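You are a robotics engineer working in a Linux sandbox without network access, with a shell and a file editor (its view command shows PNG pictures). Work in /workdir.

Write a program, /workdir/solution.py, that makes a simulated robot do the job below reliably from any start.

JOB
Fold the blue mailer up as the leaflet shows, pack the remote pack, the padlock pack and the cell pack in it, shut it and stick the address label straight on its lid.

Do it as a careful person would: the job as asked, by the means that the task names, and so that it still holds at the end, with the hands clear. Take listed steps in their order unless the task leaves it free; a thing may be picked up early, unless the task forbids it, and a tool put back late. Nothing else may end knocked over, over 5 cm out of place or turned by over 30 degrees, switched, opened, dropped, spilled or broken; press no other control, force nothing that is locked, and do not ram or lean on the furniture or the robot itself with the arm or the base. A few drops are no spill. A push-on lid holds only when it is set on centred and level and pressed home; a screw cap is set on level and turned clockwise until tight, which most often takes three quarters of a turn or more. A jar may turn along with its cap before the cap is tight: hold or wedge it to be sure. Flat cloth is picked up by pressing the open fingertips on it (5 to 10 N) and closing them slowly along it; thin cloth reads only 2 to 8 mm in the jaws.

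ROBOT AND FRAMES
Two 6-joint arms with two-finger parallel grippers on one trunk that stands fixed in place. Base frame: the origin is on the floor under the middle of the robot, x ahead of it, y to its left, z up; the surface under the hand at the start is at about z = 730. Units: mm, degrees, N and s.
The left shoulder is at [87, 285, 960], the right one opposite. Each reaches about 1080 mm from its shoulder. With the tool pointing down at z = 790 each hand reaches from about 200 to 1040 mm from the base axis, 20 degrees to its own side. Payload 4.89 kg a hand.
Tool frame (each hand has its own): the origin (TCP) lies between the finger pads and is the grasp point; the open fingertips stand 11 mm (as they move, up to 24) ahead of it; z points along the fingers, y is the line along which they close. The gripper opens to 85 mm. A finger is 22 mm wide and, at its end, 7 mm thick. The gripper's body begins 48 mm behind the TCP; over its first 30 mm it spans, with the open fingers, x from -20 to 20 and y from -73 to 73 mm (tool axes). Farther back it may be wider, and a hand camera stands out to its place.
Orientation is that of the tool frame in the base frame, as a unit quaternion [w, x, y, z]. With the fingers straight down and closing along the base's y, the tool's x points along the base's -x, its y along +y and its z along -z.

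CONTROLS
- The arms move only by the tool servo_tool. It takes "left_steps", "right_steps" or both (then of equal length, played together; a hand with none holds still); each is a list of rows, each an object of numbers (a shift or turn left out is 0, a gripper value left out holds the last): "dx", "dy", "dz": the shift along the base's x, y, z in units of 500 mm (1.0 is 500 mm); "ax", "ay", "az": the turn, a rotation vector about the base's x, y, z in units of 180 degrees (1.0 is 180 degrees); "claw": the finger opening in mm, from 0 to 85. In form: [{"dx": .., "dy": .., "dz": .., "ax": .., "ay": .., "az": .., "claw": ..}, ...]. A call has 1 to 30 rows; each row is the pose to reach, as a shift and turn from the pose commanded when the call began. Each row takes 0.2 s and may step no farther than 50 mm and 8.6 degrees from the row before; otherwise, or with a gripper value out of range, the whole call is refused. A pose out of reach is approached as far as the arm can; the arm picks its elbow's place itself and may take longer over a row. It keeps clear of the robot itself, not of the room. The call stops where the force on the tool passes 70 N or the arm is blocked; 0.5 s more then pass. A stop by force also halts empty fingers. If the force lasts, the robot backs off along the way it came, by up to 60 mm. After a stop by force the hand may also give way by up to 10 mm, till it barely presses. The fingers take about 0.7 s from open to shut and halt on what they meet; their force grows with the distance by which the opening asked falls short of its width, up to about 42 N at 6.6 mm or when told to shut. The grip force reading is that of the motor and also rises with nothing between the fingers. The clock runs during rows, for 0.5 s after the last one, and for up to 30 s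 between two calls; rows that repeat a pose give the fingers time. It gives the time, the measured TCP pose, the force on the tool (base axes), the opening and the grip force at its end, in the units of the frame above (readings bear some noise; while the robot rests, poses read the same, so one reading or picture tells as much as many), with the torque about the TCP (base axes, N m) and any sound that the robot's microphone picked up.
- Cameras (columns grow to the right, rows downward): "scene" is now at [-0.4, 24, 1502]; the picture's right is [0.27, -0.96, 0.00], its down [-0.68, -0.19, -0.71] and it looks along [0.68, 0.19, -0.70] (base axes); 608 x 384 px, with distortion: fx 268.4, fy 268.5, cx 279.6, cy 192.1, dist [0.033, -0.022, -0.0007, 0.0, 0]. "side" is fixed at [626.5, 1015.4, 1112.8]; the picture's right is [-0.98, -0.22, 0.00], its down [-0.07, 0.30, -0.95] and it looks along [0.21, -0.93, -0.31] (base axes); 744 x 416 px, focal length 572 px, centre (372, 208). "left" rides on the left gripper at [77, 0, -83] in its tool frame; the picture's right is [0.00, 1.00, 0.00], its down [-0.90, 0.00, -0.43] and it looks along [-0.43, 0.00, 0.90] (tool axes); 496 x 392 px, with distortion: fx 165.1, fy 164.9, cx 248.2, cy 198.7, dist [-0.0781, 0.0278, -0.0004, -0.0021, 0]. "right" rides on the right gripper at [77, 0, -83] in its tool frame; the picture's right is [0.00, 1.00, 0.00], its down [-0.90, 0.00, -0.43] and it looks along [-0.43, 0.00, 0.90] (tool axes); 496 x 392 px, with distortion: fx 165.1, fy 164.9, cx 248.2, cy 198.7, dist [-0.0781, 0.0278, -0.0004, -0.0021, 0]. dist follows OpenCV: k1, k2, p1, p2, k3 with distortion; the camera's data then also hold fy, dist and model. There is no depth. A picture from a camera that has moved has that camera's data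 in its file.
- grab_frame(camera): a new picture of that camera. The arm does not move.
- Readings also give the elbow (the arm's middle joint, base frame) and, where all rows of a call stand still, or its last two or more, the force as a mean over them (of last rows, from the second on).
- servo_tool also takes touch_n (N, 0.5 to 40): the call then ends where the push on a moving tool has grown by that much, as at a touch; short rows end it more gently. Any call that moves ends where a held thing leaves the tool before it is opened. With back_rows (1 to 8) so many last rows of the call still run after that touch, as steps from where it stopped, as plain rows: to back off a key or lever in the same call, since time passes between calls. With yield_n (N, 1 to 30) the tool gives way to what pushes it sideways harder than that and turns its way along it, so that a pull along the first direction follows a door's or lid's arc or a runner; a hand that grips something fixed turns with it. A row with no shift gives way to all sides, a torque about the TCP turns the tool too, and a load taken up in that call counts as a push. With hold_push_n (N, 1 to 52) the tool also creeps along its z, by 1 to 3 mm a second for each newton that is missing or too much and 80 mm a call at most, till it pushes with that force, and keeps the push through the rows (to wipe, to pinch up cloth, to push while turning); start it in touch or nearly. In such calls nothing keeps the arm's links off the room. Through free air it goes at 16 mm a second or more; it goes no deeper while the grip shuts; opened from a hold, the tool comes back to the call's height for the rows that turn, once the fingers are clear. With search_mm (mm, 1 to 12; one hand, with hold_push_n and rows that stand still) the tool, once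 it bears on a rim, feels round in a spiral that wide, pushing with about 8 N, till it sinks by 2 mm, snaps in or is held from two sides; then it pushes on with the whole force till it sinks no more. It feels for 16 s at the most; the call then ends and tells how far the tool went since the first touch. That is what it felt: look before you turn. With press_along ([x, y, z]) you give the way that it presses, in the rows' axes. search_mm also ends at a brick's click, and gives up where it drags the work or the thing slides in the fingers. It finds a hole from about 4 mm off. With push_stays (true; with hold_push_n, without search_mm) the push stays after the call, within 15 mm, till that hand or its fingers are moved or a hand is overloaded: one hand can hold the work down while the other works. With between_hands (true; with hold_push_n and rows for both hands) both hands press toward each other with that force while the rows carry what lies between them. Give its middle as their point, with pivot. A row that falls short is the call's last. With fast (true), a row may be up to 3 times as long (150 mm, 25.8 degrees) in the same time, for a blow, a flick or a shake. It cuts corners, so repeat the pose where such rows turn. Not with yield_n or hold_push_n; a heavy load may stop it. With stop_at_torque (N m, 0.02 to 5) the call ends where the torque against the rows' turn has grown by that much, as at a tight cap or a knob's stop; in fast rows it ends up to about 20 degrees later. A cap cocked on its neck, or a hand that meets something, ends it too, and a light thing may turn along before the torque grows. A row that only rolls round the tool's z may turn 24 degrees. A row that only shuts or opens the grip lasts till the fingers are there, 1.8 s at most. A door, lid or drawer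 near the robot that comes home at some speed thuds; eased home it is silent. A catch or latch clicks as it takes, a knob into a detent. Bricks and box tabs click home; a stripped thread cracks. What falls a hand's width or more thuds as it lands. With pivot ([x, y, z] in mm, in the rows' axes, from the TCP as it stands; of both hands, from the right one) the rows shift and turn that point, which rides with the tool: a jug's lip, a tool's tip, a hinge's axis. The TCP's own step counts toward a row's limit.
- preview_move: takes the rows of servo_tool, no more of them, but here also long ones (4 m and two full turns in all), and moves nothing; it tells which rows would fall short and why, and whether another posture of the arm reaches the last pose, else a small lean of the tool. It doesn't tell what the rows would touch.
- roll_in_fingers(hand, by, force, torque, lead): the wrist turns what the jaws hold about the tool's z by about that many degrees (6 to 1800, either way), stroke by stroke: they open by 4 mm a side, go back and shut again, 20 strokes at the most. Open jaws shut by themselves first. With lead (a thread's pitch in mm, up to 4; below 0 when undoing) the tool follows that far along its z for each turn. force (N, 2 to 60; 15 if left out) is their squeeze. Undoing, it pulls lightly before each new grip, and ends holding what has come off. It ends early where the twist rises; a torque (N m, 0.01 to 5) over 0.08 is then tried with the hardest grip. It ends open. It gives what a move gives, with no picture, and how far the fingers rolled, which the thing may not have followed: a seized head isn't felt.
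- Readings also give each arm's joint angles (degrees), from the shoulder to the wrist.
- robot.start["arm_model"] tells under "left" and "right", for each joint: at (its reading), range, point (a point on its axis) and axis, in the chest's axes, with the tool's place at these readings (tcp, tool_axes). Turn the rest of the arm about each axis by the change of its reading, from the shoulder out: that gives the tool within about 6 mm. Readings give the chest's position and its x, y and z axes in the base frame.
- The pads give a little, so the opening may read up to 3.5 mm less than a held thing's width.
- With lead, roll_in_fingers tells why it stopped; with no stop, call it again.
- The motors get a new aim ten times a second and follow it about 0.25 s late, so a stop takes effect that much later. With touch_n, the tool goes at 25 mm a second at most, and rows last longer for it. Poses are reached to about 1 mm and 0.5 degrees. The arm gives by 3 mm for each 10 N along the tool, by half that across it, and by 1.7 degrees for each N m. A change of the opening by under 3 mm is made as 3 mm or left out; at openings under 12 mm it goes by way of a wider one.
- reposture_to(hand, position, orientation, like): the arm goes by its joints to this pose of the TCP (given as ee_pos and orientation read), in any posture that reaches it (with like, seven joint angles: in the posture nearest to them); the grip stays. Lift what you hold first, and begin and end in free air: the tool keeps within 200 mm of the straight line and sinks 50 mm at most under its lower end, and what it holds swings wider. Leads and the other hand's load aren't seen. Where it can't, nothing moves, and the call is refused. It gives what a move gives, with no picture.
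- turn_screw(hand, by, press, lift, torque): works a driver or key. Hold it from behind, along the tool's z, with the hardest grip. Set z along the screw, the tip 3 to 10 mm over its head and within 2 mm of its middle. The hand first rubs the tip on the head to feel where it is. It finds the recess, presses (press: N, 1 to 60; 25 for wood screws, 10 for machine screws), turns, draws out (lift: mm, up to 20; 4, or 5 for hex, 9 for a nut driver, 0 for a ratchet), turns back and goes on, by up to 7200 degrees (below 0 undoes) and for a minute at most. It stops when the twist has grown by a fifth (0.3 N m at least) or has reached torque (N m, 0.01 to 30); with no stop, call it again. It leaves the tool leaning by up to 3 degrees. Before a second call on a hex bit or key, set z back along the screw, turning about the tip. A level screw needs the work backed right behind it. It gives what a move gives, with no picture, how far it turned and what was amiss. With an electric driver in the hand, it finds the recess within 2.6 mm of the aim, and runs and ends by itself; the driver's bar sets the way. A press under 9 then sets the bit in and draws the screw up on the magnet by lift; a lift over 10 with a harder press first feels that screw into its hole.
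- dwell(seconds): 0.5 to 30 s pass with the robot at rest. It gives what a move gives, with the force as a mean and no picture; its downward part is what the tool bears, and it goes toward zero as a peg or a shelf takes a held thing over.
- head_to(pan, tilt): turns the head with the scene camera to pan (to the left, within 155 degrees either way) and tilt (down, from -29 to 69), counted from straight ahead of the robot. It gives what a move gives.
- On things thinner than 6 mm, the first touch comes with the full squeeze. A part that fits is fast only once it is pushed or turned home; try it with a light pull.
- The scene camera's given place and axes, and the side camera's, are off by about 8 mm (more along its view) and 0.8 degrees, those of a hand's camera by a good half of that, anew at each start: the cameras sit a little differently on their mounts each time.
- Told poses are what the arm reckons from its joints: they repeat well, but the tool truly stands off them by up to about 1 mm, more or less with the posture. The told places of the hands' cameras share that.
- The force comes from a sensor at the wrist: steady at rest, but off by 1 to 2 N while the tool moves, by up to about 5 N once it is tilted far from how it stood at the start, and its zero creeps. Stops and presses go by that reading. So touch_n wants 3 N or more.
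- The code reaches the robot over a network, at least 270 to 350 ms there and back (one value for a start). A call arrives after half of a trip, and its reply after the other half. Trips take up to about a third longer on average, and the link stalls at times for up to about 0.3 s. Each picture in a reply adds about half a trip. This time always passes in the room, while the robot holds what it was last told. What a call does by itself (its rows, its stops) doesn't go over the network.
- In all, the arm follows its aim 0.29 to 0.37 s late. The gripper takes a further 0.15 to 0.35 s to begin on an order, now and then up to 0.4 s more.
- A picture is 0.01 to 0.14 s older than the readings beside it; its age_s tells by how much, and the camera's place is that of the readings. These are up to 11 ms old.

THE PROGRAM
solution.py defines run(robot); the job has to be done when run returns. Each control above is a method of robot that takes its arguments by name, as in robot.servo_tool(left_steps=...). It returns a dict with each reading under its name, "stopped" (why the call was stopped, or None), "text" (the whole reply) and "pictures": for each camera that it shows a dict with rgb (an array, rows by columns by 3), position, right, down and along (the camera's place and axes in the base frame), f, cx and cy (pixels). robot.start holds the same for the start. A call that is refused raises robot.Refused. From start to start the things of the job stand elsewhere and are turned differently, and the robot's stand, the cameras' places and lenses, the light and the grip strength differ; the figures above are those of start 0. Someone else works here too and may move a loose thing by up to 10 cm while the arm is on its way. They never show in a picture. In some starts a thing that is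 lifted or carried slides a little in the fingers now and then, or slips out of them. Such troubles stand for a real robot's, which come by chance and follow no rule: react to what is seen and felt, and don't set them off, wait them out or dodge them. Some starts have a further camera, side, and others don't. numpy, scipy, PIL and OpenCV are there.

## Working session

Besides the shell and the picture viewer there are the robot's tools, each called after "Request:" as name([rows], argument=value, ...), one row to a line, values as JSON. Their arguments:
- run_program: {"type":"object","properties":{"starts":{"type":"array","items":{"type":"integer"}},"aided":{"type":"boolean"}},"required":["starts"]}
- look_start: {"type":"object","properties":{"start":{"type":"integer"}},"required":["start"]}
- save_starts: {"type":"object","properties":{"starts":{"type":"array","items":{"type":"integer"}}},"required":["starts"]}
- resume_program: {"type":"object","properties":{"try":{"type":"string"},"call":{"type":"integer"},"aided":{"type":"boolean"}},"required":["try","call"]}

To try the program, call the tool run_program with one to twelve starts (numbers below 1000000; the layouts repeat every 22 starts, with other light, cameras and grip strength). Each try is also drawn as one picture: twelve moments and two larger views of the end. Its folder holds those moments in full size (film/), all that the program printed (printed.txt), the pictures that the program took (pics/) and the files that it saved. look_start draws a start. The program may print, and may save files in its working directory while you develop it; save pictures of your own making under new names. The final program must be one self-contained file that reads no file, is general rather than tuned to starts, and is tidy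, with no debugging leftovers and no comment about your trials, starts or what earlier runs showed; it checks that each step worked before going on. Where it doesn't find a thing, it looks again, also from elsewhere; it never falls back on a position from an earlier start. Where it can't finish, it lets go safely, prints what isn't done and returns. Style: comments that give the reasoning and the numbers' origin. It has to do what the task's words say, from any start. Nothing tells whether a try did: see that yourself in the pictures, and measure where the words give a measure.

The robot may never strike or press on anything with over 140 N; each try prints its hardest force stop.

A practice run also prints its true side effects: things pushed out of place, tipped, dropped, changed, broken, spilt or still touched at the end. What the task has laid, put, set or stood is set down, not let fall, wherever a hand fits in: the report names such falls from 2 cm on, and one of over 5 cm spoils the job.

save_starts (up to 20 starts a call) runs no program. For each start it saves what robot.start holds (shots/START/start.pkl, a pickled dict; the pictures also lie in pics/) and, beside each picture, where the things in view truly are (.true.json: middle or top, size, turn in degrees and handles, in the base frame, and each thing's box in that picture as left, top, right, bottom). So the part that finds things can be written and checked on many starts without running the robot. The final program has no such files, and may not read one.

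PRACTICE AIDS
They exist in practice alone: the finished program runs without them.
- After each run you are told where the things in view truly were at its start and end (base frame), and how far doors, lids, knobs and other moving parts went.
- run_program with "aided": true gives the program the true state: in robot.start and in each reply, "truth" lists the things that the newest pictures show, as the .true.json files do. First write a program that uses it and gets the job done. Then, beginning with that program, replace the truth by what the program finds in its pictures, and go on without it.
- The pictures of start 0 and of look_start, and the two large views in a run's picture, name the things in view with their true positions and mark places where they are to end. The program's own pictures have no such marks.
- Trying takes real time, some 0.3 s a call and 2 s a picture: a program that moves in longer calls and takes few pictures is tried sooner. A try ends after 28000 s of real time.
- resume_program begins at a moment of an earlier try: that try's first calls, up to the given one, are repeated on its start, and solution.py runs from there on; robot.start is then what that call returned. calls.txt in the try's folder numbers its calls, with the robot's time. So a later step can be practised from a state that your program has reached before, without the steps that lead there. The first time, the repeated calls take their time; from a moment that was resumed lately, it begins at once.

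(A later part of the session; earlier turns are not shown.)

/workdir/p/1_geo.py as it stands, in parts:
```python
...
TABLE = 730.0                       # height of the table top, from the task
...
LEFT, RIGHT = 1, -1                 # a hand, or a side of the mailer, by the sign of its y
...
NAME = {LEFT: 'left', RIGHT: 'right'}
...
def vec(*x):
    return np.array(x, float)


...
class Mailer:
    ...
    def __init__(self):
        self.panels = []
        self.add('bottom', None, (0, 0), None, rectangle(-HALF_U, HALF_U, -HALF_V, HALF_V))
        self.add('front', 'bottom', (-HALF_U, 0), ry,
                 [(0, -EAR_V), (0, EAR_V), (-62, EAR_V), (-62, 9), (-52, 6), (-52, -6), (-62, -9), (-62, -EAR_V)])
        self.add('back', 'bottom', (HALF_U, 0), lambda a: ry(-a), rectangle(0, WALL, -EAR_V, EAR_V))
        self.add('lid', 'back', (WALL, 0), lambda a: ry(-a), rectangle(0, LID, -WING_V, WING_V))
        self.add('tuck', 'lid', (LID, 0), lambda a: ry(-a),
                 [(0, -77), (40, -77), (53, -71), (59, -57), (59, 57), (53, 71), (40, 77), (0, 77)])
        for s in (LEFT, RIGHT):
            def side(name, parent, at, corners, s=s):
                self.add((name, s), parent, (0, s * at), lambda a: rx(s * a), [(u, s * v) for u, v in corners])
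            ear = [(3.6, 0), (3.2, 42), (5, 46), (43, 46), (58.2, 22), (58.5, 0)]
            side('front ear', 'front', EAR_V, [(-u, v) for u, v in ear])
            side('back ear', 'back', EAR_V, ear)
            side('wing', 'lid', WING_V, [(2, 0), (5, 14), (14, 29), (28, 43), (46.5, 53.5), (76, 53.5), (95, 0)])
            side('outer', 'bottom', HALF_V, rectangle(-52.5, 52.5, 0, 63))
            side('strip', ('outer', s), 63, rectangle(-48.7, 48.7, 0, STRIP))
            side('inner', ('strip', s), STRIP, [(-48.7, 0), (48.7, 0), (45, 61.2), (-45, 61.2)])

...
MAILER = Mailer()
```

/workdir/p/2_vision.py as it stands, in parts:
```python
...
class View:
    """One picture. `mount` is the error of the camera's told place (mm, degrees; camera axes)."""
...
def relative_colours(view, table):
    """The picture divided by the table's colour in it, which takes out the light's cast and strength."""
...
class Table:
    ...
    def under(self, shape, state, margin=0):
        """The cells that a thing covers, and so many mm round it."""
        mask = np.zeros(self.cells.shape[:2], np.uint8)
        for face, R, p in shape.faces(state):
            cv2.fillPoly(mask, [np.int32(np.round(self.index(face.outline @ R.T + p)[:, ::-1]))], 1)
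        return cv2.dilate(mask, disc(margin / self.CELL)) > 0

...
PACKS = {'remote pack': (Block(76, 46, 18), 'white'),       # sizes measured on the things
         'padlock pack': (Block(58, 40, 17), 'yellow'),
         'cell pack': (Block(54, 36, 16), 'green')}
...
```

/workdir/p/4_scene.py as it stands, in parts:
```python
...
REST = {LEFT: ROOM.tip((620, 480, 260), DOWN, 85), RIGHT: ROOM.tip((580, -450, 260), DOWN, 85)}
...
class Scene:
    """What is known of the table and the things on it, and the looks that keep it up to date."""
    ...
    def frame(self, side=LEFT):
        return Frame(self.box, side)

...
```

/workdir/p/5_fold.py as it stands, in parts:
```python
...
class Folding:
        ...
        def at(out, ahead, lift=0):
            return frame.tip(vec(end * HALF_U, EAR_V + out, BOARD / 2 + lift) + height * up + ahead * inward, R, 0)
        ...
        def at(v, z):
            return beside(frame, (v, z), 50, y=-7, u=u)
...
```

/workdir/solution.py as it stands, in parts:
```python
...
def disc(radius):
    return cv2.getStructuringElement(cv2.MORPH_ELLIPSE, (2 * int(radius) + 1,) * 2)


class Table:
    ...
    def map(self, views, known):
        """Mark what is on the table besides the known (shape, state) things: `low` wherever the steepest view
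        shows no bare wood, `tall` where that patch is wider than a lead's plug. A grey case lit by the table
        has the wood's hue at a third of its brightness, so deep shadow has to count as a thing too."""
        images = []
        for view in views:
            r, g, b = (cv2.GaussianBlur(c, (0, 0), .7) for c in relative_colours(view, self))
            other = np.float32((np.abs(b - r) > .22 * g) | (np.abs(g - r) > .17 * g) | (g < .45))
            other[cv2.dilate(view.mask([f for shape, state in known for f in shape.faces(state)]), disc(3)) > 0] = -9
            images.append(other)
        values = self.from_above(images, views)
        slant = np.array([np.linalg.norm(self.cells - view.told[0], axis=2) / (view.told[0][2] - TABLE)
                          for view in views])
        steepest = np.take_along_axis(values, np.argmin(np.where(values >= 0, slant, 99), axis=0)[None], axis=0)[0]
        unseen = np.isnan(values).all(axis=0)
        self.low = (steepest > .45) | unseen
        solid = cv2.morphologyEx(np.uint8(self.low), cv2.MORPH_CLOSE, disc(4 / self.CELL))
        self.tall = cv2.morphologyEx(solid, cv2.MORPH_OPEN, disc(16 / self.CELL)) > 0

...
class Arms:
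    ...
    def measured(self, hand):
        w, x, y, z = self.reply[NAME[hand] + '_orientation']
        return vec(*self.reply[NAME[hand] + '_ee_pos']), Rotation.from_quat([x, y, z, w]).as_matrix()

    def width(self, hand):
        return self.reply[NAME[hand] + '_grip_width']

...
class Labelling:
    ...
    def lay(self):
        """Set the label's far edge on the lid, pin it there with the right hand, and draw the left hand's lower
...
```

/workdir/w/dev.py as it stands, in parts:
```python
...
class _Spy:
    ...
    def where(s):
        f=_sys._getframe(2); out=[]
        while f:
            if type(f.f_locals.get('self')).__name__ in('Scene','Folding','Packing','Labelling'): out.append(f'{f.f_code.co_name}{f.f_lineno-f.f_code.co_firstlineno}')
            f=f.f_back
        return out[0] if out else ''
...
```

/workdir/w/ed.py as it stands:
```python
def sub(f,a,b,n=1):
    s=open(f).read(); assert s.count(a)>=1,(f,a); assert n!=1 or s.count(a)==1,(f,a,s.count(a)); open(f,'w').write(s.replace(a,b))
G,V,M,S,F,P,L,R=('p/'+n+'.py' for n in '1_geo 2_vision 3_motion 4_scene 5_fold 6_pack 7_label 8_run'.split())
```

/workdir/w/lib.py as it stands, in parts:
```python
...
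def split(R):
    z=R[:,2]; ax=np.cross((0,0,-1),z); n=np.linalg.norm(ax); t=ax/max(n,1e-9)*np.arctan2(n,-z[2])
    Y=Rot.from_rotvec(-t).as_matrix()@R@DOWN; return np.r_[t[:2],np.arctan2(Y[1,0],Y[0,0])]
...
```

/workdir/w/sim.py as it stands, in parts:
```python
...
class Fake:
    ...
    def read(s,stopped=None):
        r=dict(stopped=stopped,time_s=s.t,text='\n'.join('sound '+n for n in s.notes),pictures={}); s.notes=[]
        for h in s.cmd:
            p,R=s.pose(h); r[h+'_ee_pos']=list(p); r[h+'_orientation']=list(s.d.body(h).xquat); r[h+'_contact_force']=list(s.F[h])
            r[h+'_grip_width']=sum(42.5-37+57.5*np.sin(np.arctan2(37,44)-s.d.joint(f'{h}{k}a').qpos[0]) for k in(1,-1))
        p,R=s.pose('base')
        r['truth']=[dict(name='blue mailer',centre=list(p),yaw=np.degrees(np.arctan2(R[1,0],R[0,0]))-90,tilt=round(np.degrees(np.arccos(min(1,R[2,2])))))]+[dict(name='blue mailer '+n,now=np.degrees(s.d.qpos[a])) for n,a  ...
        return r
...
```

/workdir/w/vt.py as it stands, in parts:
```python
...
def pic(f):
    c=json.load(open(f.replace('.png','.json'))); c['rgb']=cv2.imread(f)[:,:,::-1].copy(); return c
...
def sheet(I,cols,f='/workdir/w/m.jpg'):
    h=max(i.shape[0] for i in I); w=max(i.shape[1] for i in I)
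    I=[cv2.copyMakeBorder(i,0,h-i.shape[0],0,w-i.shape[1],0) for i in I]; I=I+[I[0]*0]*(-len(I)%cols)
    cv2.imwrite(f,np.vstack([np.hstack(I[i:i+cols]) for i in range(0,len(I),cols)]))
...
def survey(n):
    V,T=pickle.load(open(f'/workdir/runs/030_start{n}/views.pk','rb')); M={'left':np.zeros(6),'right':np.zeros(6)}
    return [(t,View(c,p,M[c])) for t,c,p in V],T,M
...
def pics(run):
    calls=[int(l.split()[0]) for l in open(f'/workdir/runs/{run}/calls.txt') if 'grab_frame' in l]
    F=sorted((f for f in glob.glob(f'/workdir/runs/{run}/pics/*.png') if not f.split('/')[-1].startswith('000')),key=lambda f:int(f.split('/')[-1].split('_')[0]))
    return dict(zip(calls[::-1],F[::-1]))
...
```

View /workdir/runs/047_start104/film.png

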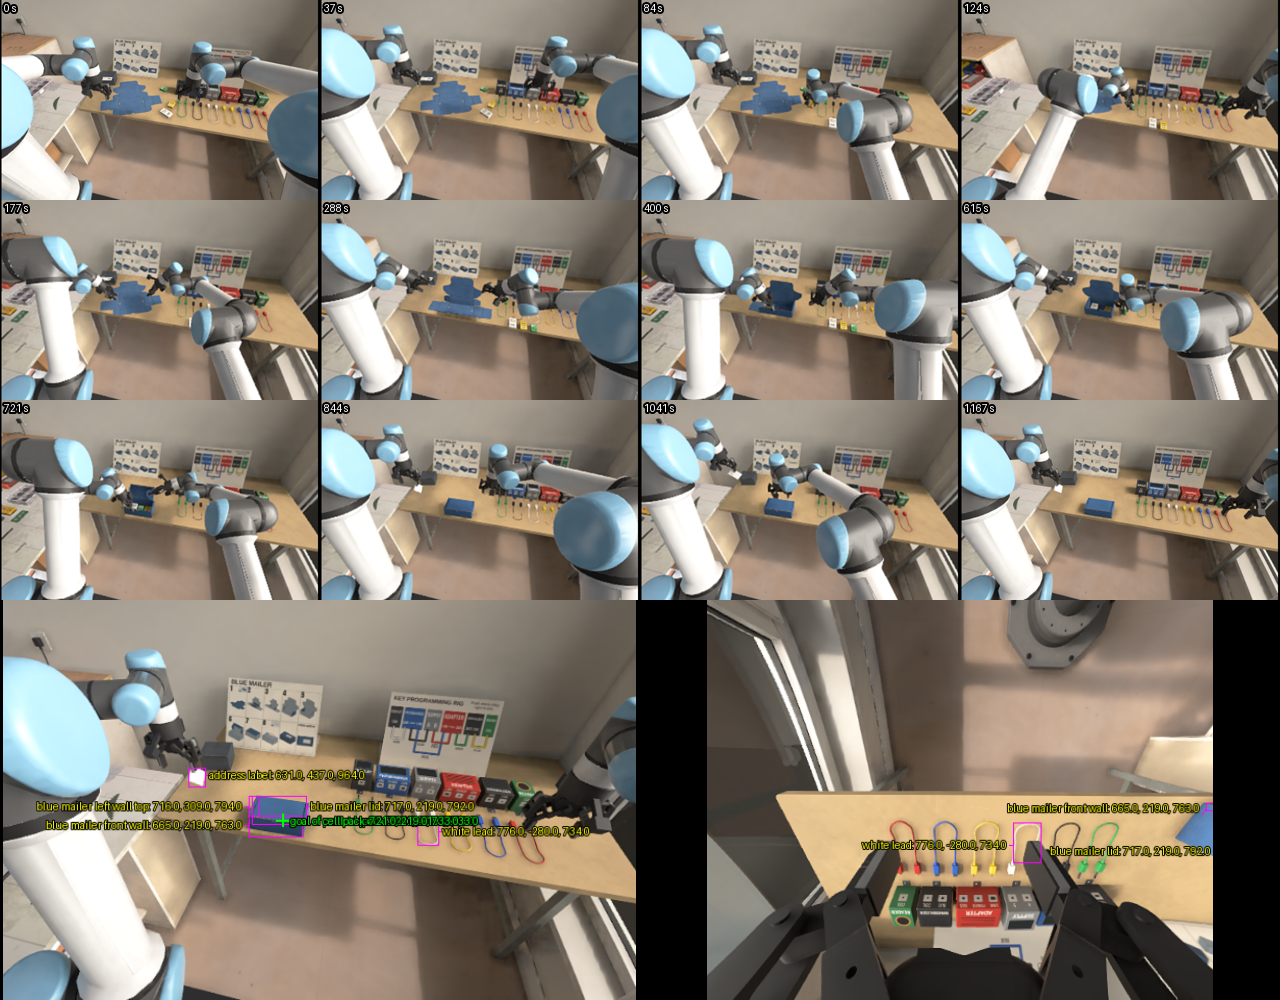

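```bash
cd /workdir; head -3 runs/047_start104/calls.txt; grep -n grab runs/047_start104/calls.txt | tail -42 | head -16; cat w/v5.py; ls runs/047_start104
```

```text
1 2.7 s servo_tool
2 5.9 s servo_tool
3 6.2 s grab_frame
448:448 866.6 s grab_frame
450:450 870.4 s grab_frame
452:452 874.2 s grab_frame
454:454 877.6 s grab_frame
465:465 905.6 s grab_frame
467:467 908.1 s grab_frame
469:469 911.2 s grab_frame
471:471 914.2 s grab_frame
473:473 917.1 s grab_frame
475:475 920.5 s grab_frame
477:477 924.1 s grab_frame
488:488 952.0 s grab_frame
490:490 954.5 s grab_frame
492:492 957.5 s grab_frame
494:494 960.7 s grab_frame
504:504 987.0 s grab_frame
exec(open('/workdir/w/vt.py').read())
I=[]
for a in sys.argv[1:]:
    r,n=a.split(':'); 
    f=pics(r)[int(n)] if n.isdigit() else sorted(glob.glob(f'/workdir/runs/{r}/film/*'))[int(n[1:])]
    im=cv2.imread(f); im=cv2.resize(im,None,fx=480/im.shape[0],fy=480/im.shape[0],interpolation=cv2.INTER_CUBIC); cv2.putText(im,a,(5,20),0,.6,(0,255,0),2); I.append(im)
sheet(I,2 if len(I)<=4 else 3)
calls.txt
film
film.png
pics
printed.txt
solution.py
```

```bash
cd /workdir && grep -n grab runs/047_start104/calls.txt | awk -F: '$1>395 && $1<448' | tr '\n' ';'; echo; cat w/lab.py; cat w/xl.py | head -50
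```

```text
397:397 756.2 s grab_frame;403:403 769.9 s grab_frame;406:406 774.7 s grab_frame;408:408 777.3 s grab_frame;415:415 793.5 s grab_frame;419:419 805.4 s grab_frame;431:431 832.8 s grab_frame;440:440 855.1 s grab_frame;442:442 857.6 s grab_frame;444:444 860.6 s grab_frame;446:446 863.6 s grab_frame;

def run(robot):
    arms=Arms(robot); out=open('log.txt','w')
    def T(n):
        return next((t for t in arms.reply.get('truth',[]) if n in t['name']),None)
    arms.move(LEFT, ROOM.tip((780,450,260), ry(-15)@DOWN,85)); arms.note(robot.grab_frame(camera='left')) if 0 else robot.grab_frame(camera='left'); arms.dwell(.5)
    t=T('address label'); st=dict(x=t['centre'][0],y=t['centre'][1],yaw=wrap(t['yaw']+90,180),z=FEEDER); F=Frame(st)
    arms.move(LEFT, F.tip((-30,0,64), ry(-20)@DOWN,85)); robot.grab_frame(camera='left'); arms.dwell(.5)
    print([ (t['name']) for t in arms.reply['truth']],file=out); print(T('feeder'),file=out)
    f0=np.zeros(3); t0=np.zeros(3)
    def log(tag):
        l,f=T('address label'),T('feeder'); r=arms.reply
        s=f"{tag} tip{np.round(F.local(arms.tip(LEFT)),1)} w{arms.width(LEFT):.1f} F{np.round((arms.force(LEFT)-f0)@F.R,1)} M{np.round((vec(*r['left_ft_torque'])-t0)@F.R,2)}"
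        for k,x in(('lab',l),('feed',f)):
            if x: s+=f" {k}{np.round(F.local(vec(*x['centre'])))} y{wrap(x['yaw']+90-st['yaw'],180):.0f} t{x.get('tilt')}"
        if r['stopped']: s+=' STOP '+r['stopped'][:40]
        print(re.sub(r' +',' ',s).replace('[ ','['),file=out,flush=True)
    def g(u,z,o=0,pitch=35,v=0,yaw=0,roll=0): return F.tip((u,v,z), rz(yaw)@rx(roll)@ry(pitch-90)@ACROSS,o)
    def go(tag,pose,**k):
        arms.move(LEFT,pose,**{'wait':3,**k}); log(tag)
    def pinch(depth=8,pitch=35,z=.5,v=0):
        nonlocal f0,t0
        u=depth-22
        arms.move(LEFT,[g(*p,30,pitch,v) for p in((-70,54),(-55,16),(-40,4))]); arms.move(LEFT,g(u,z,30,pitch,v),step=10,wait=4)
        f0,t0=arms.force(LEFT),vec(*arms.reply['left_ft_torque']); log('open')
        go("shut",g(u,z,0,pitch,v),wait=6); return u
    EXP(pinch,go,g,T,arms,log)
def EXP(pinch,go,g,T,arms,log):
    c=T('address label')['centre']
    def free(): return abs(T('address label')['tilt']-T('feeder')['tilt'])>4
    dep,sg=(11,1) if abs(c[1]-506)<2 else (11,-1) if abs(c[1]-530)<2 else (7,1)
    u=pinch(dep,v=4*sg); v=4
    while not free() and v<40:
        arms.move(LEFT,g(u,.5,20,v=v*sg),wait=3); v+=4
        arms.move(LEFT,g(u,.5,20,v=v*sg),wait=1)
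        go(f'v{v*sg}',g(u,.5,0,v=v*sg),wait=5)
    for z in (8,24,54): go(f'z{z}',g(u,z,v=v*sg),step=6)
    go('side',g(u-100,70,v=-150))
    go('side',g(u-100,70,v=-50,yaw=20))
```

View /workdir/runs/047_start108/film.png

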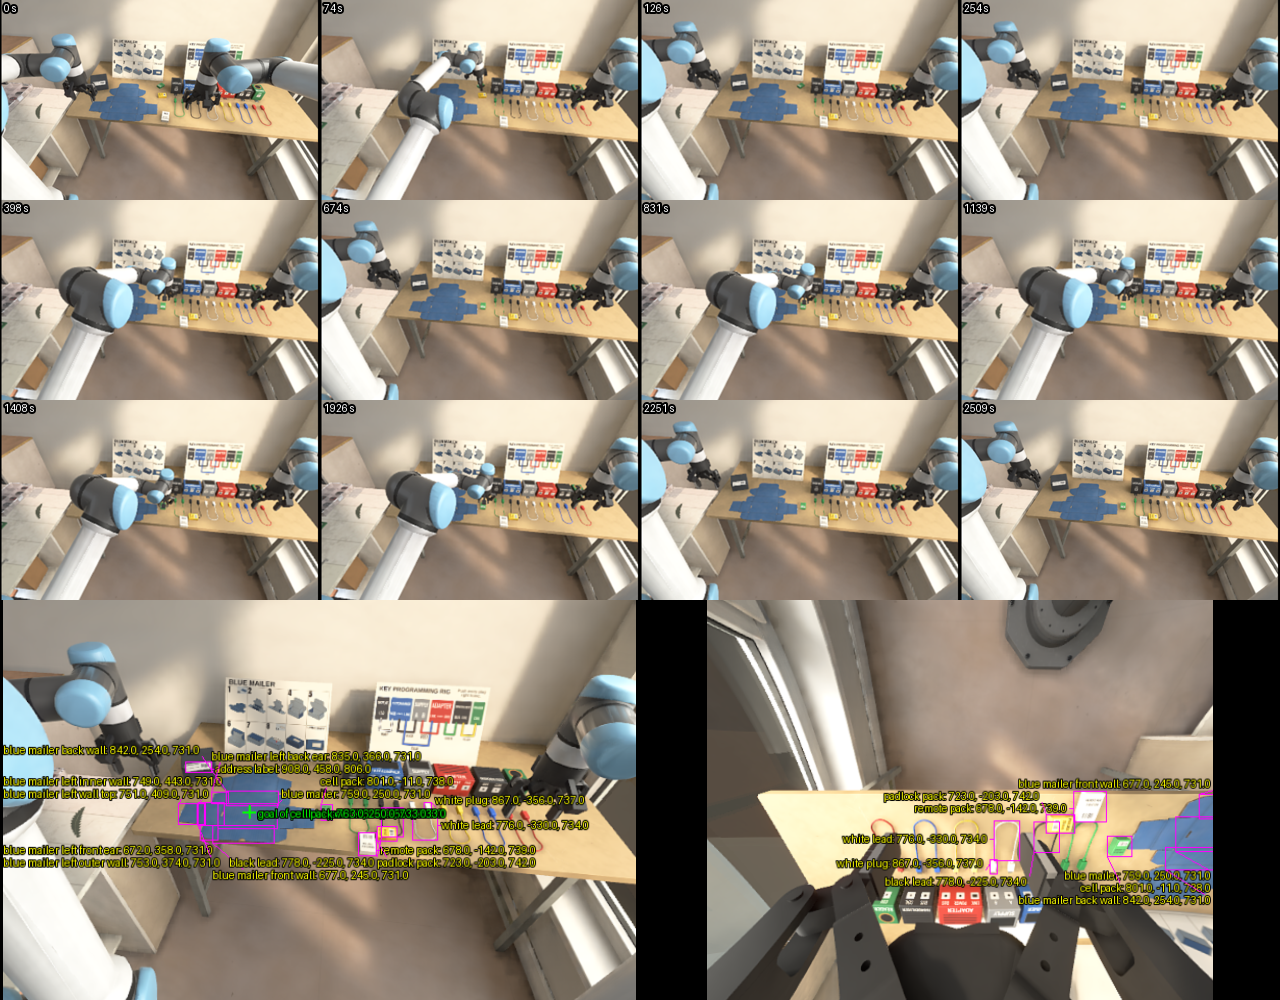

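```bash
cd /workdir && cat w/v6.py; ls runs/047_start108/pics | head -24 | tr '\n' ' '; python w/v5.py 047_start104:406 047_start104:408 047_start104:415 047_start104:419 047_start104:431 047_start104:440
```

```text
exec(open('/workdir/w/vt.py').read())
I=[]
for r in sys.argv[1:]:
    D,n,T,A=pickle.load(open(f'/workdir/runs/{r}/state1.pk','rb')); t=D[0]['table']; tb=Table.__new__(Table); tb.__dict__.update(t); tb.frame=Frame(t['frame'])
    im=np.zeros(tb.low.shape+(3,),np.uint8); im[tb.low]=(90,90,90); im[tb.tall]=(200,200,200); im[tb.under(MAILER,D[0]['box'])]=(255,100,0)
    for k,s in D[0]['packs'].items(): im[tb.under(PACKS[k][0],s)]=(0,200,255)
    im=cv2.resize(im,None,fx=2,fy=2,interpolation=cv2.INTER_NEAREST)
    for k,x in truth(int(r.split('start')[1])).items():
        if any(w in k.lower() for w in('display','program','feeder','dispenser','leaflet','sheet','card')) and 'size' in x and 'centre' in x:
            if len(I)==0: print(k,x['centre'],x['size'],x.get('yaw'))
            a,b,c=x['size']; P=np.array(rectangle(-a/2,a/2,-b/2,b/2)); P=np.c_[P,np.zeros(4)]@rz(x.get('yaw',0)).T+(*x['centre'][:2],TABLE)
            cv2.polylines(im,[np.int32(tb.index(P)[:,::-1]*2)],True,(0,0,255),1)
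    I.append(im[::-1,::-1].copy())
sheet(I,1)
000_left.json 000_left.png 000_right.json 000_right.png 000_scene.json 000_scene.png 000_side.json 000_side.png 004_left.json 004_left.png 006_left.json 006_left.png 009_left.json 009_left.png 011_left.json 011_left.png 015_right.json 015_right.png 018_right.json 018_right.png 020_right.json 020_right.png 023_right.json 023_right.png 
```

View /workdir/w/m.jpg

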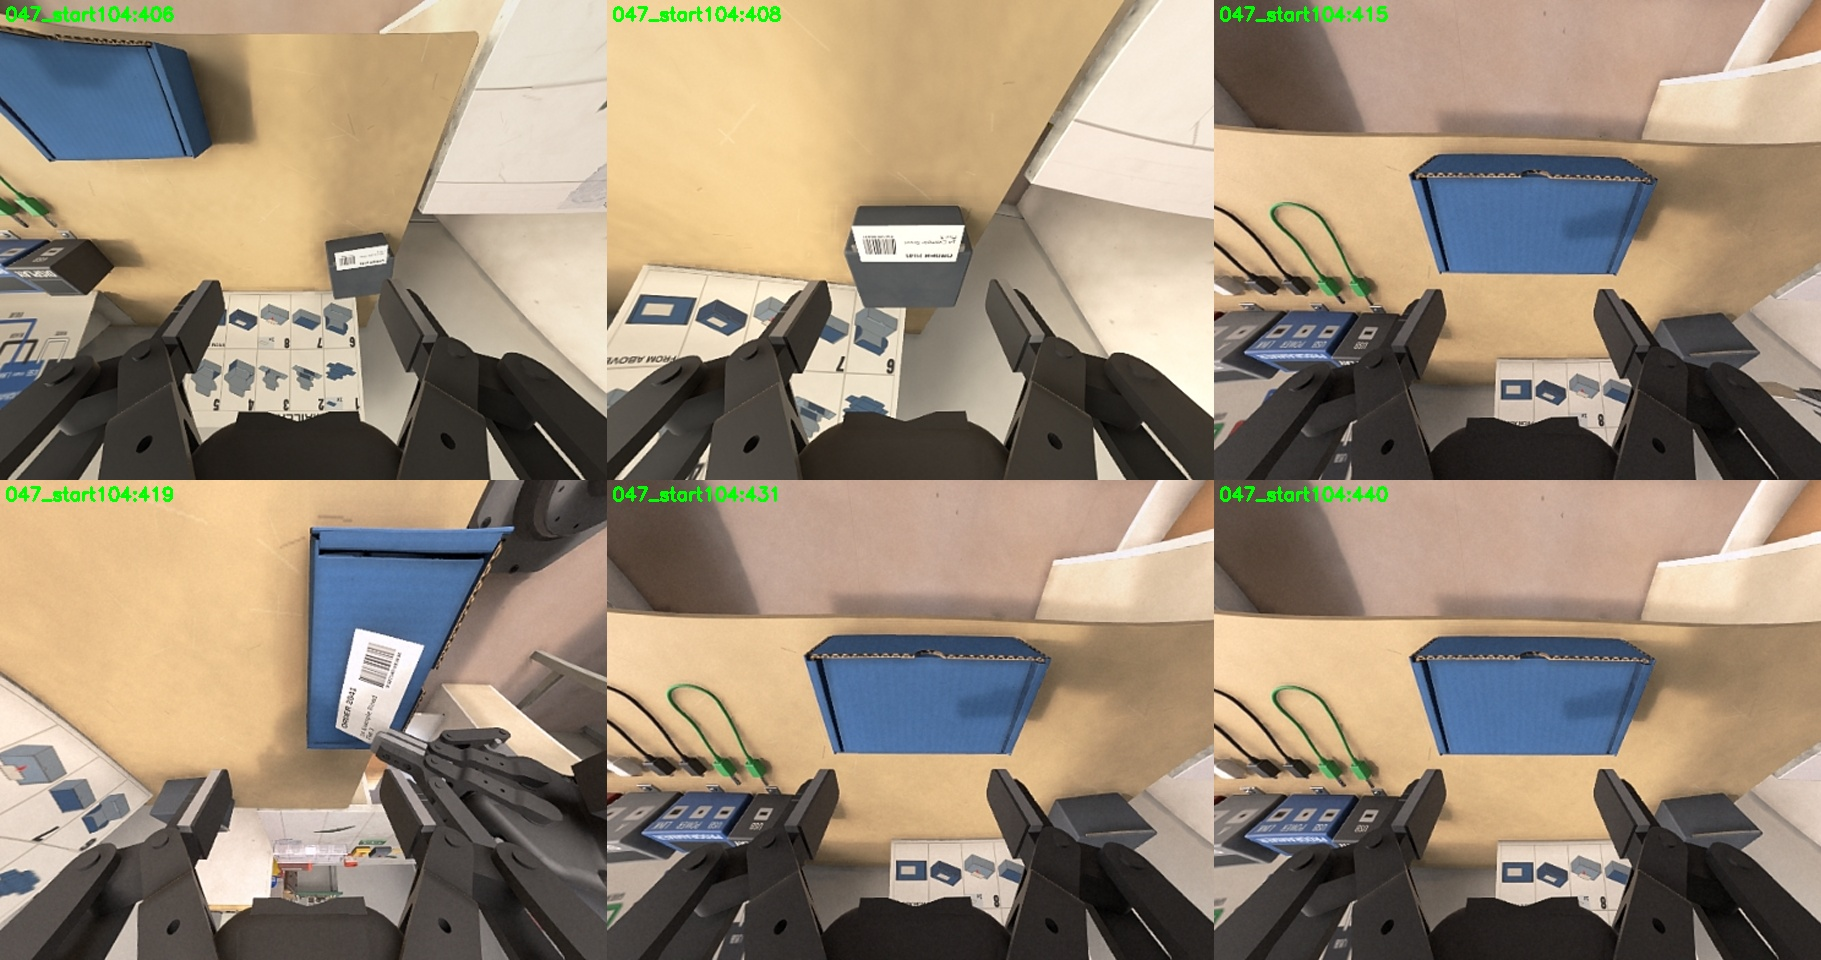

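```bash
cd /workdir && cat > w/rp.py <<'E'
exec(open('/workdir/w/vt.py').read())
class StubRobot:
    def __init__(s,run): s.start={'pictures':{c:pic(f'/workdir/runs/{run}/pics/000_{c}.png') for c in('scene','left','right')}}
class StubArms:
    def __init__(s,run):
        s.robot=StubRobot(run); s.P=sorted(pics(run).items()); s.mounts={k:np.zeros(6) for k in('left','right','scene')}; s.views=[]
    def move(s,*a,**k): pass
    def view(s,hand):
        n,f=s.P.pop(0); assert NAME[hand] in f,(n,f); s.views.append(View(NAME[hand],pic(f),s.mounts[NAME[hand]])); return s.views[-1]
def replay(run):
    sc=Scene(StubArms(run)); sc.survey(); return sc
def mapim(sc,k=2):
    tb=sc.table; im=np.zeros(tb.low.shape+(3,),np.uint8); im[tb.low]=(90,90,90); im[tb.tall]=(200,200,200); im[tb.under(MAILER,sc.box)]=(255,100,0)
    for n,s in sc.packs.items(): im[tb.under(PACKS[n][0],s)]=(0,200,255)
    return cv2.resize(im,None,fx=k,fy=k,interpolation=cv2.INTER_NEAREST)[::-1,::-1].copy()
def save_state(sc,f,extra=({}, {}, {})):
    d={a:b for a,b in sc.__dict__.items() if a!='arms'}; t=sc.table; d['table']={**t.__dict__,'frame':dict(x=t.frame.p[0],y=t.frame.p[1],yaw=t.yaw)}
    pickle.dump(([d,*extra,{LEFT:REST[LEFT],RIGHT:REST[RIGHT]},sc.arms.mounts],0,{}, {}),open(f,'wb'))
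E
cat > w/t1.py <<'E'
exec(open('/workdir/w/rp.py').read())
sc=replay('047_start108'); print(sc.table.edge,sc.box,sc.packs)
V=sc.arms.views
top=np.hstack([np.uint8(v.rgb)[:,:,::-1] for v in V[-3:]])
sheet([top,mapim(sc)],1)
sc=replay('047_start104'); 
sc.box=dict(x=717.,y=219.,yaw=0.,front=90,back=89.5,lid=91,tuck=89)
for s in (LEFT,RIGHT): sc.box.update({('outer',s):90,('strip',s):88,('inner',s):92,('front ear',s):90,('back ear',s):90,('wing',s):90})
sc.packs={}; sc.home=dict(x=717.,y=219.,yaw=0.)
save_state(sc,'/workdir/w/s104.pk')
E
python w/t1.py
```

```text
651.019450644346 {'x': np.float64(760.019450644346), 'y': np.float64(249.29851228550731), 'yaw': np.float64(3.224674803942003)} {'remote pack': {'x': np.float64(706.9398680748691), 'y': np.float64(-30.66418837159109), 'z': 0, 'yaw': np.float64(-3.6218638906181866)}, 'padlock pack': {'x': np.float64(910.0242636956291), 'y': np.float64(-1.3277418449711438), 'z': 0, 'yaw': np.float64(-81.78915229833908)}, 'cell pack': {'x': np.float64(1026.1754614534125), 'y': np.float64(16.272729531826222), 'z': 0, 'yaw': np.float64(-41.75694060527935)}}
```

View /workdir/w/m.jpg

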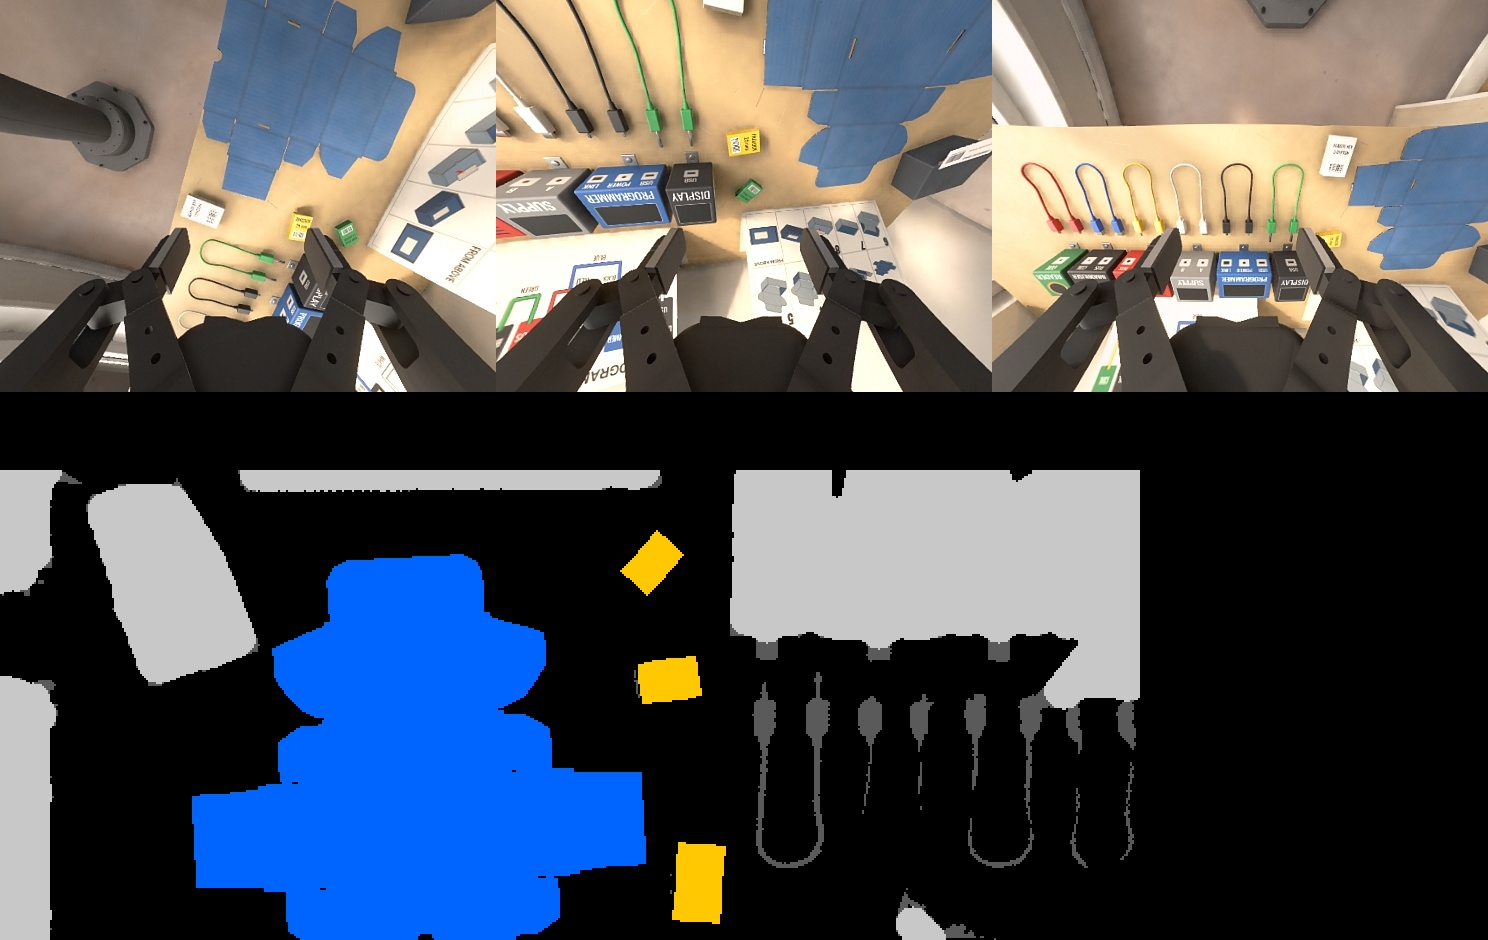

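```bash
cd /workdir && ls -t w/*.py | head -20 | tr '\n' ' '; echo; cat w/v7.py 2>/dev/null | head -40; grep -n "def \|^class " w/sim.py | head -50
```

```text
w/t1.py w/rp.py w/final_v1.py w/v9.py w/xl.py w/lab.py w/x.py w/t12.py w/ed.py w/tp.py w/v4.py w/v8.py w/vt.py w/dev.py w/v7.py w/v6.py w/v5.py w/ts.py w/v3.py w/v2.py 
exec(open('/workdir/w/vt.py').read())
r='032_start0'; tb=table_of(r); S=sees(r); I=[]
for n in (271,285,297,45):
    name,v,st,rad,tr=S[n]; c=v.project(placed(st)[1]+(0,0,8)); R,G,B=relative_colours(v,tb)
    cr=lambda im: cv2.resize(cv2.getRectSubPix(np.float32(im),(90,90),tuple(map(float,c))),None,fx=3,fy=3,interpolation=cv2.INTER_NEAREST)
    g=lambda im: cv2.cvtColor(np.uint8(np.clip(cr(im)*200,0,255)),cv2.COLOR_GRAY2BGR)
    I+=[np.uint8(cr(v.rgb[...,::-1].copy())),g(shade_of(PACKS[name][1],v,tb)),g(shade_of('white',v,tb)),g((G-R)*4+.3),g((G-B)*2+.3)]
    if n==271:
        for dy in range(-24,34,6): print(dy,v.rgb[int(c[1])+dy,int(c[0])-15],v.rgb[int(c[1])+dy,int(c[0])+27])
sheet(I,5)
5:def ik(h,p,R):
16:def segd(a,b,c,d):
19:def armgap(cl,cr):
22:def build(x,y,yaw,edge=610):
24:    def mesh(name,poly,rgb='.25 .42 .65 1',t=1.5):
27:    def body(name,pos,axis,L,poly,kids='',rgb='.25 .42 .65 1'):
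31:    def sides(f): return ''.join(f(s,'left' if s>0 else 'right') for s in(1,-1))
37:    def side(s,n):
42:    def grip(h):
43:        def fing(s):
59:def wang(w): return np.arctan2(37,44)-np.arcsin((37-(85-w)/2)/57.5)
60:class Fake:
62:    def __init__(s,x=690,y=200,yaw=0,edge=610,angles={},quiet=False):
71:    def reset(s): s.worst={'gap':(999,),'slack':(999,),'sing':(9,),'q7':0,'q5':0}; s.touch={}
72:    def crease(s):
86:    def pose(s,h): b=s.d.body(h); return b.xpos*1e3,b.xmat.reshape(3,3).copy()
87:    def run(s,T,frm=None):
122:    def read(s,stopped=None):
130:    def report(s):
133:    def servo_tool(s,left_steps=None,right_steps=None,touch_n=None,**kw):
148:    def dwell(s,seconds):
150:    def save(s,b,f):
152:    def load(s,b,f):
154:    def view(s,az,el,ctr=None,W=400,H=330,span=420):
162:    def grab_frame(s,camera): return dict(s.read(),pictures={camera:None})
163:    def snap(s,tag,views=((150,25),)):
166:    def sheet(s,f='/workdir/w/m.jpg',cols=4):
```

```bash
cd /workdir && cat > w/t2.py <<'E'
exec(open('/workdir/w/rp.py').read())
sc=replay('047_start108'); V=sc.arms.views; tb=sc.table
for x,y in ((665,-250),(680,-245),(700,-150),(740,-200),(760,-196),(800,-200)):
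    o=f'{x},{y}'
    for v in V:
        p=vec(x,y,TABLE); a=v.at(v.rgb,p)
        if np.isfinite(a[0]): o+=f' | {np.int32(a)} {v.at(np.dstack(relative_colours(v,tb)),p)} s{np.linalg.norm(p-v.told[0])/(v.told[0][2]-TABLE):.2f}'
    print(o)
I=[np.uint8(np.nan_to_num(v.at(v.rgb,tb.cells)))[::-1,::-1,::-1] for v in V[4:]]
sheet([cv2.resize(i,None,fx=1.4,fy=1.4) for i in I],2)
E
python w/t2.py
```

```text
665,-250 | [254 243 195] [1.03 1.16 1.29] s1.01
680,-245 | [254 252 201] [1.22 1.44 1.51] s1.31 | [255 244 195] [1.03 1.17 1.29] s1.01
700,-150 | [254 238 181] [1.22 1.36 1.36] s1.12 | [254 228 169] [1.03 1.09 1.12] s1.04
740,-200 | [159 138 111] [0.76 0.79 0.83] s1.22 | [216 187 146] [0.87 0.9  0.97] s1.05
760,-196 | [59 39 25] [0.28 0.23 0.19] s1.22 | [46 38 30] [0.25 0.25 0.26] s1.11 | [99 71 39] [0.4  0.34 0.26] s1.07
800,-200 | [83 68 53] [0.4  0.39 0.4 ] s1.26 | [81 73 61] [0.43 0.46 0.53] s1.11 | [149 123  96] [0.6  0.59 0.64] s1.11
```

View /workdir/w/m.jpg

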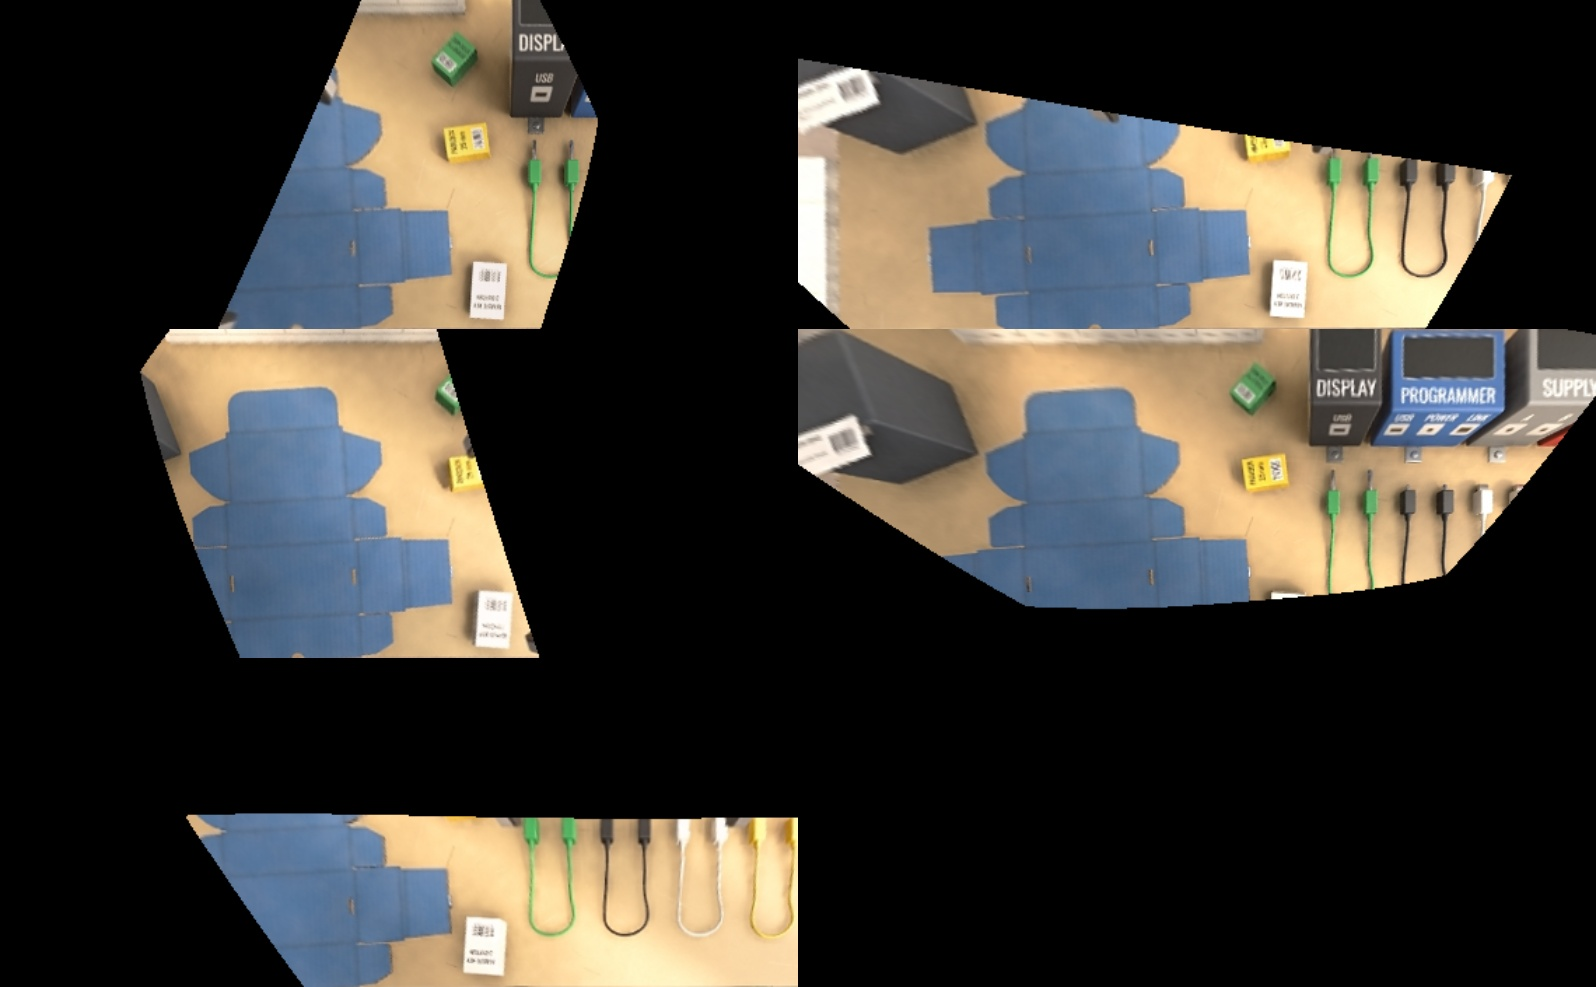

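```bash
cd /workdir && python - <<'E'
exec(open('w/ed.py').read())
sub(V,"""            other = np.float32((np.abs(b - r) > .22 * g) | (np.abs(g - r) > .17 * g) | (g < .45))
""","""            # Sunlit wood burns out, first in red and then in green; white paper would by then be burnt in blue too.
            g = np.where((view.rgb[..., 1] > 248) & (view.rgb[..., 2] < 238), np.maximum(g, b), g)
            r = np.where(view.rgb[..., 0] > 248, np.maximum(r, g), r)
            dark = np.maximum(.45, .7 * cv2.morphologyEx(g, cv2.MORPH_CLOSE, disc(3)))      # or a thin dark line
            other = np.float32((np.abs(b - r) > .22 * g) | (np.abs(g - r) > .17 * g) | (g < dark))
""")
E
cat > w/t3.py <<'E'
exec(open('/workdir/w/rp.py').read())
from multiprocessing import Pool
def one(r):
    try:
        im=mapim(replay(r),1)
    except Exception as e:
        print(r,repr(e)); im=np.zeros((235,570,3),np.uint8)
    cv2.putText(im,r[9:],(5,225),0,.6,(0,255,0),2); return cv2.copyMakeBorder(im,0,4,0,4,0,value=(0,0,255))
R=[d.split('/')[-1] for a in sys.argv[1:] for d in sorted(glob.glob(f'/workdir/runs/{a}_start*'))]
with Pool(4) as p: sheet(p.map(one,R),4)
E
time python w/t3.py 046 047
cat > w/x.py <<'E'
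def CUSTOM(scene,folding,packing,labelling):
    scene.arms.aim={h:(*scene.arms.measured(h),float(np.clip(scene.arms.width(h),0,85))) for h in NAME}
    labelling.lay()
CALL=403
FINE=('lab',)
E
w/build dev "RESUME=('/workdir/w/s104.pk',10);$(cat w/x.py | sed '1s/^/\n/')"; tail -9 solution.py
```

```text
    global SPY
    SPY=_Spy(robot); _run(SPY); _log(f"== end call {SPY.n} t={SPY.last['time_s']:.0f}")
CHEAT=0;UPTO=99;RESUME=None
RESUME=('/workdir/w/s104.pk',10);
def CUSTOM(scene,folding,packing,labelling):
    scene.arms.aim={h:(*scene.arms.measured(h),float(np.clip(scene.arms.width(h),0,85))) for h in NAME}
    labelling.lay()
CALL=403
FINE=('lab',)
real	0m33.904s
user	1m3.002s
sys	0m1.837s
```

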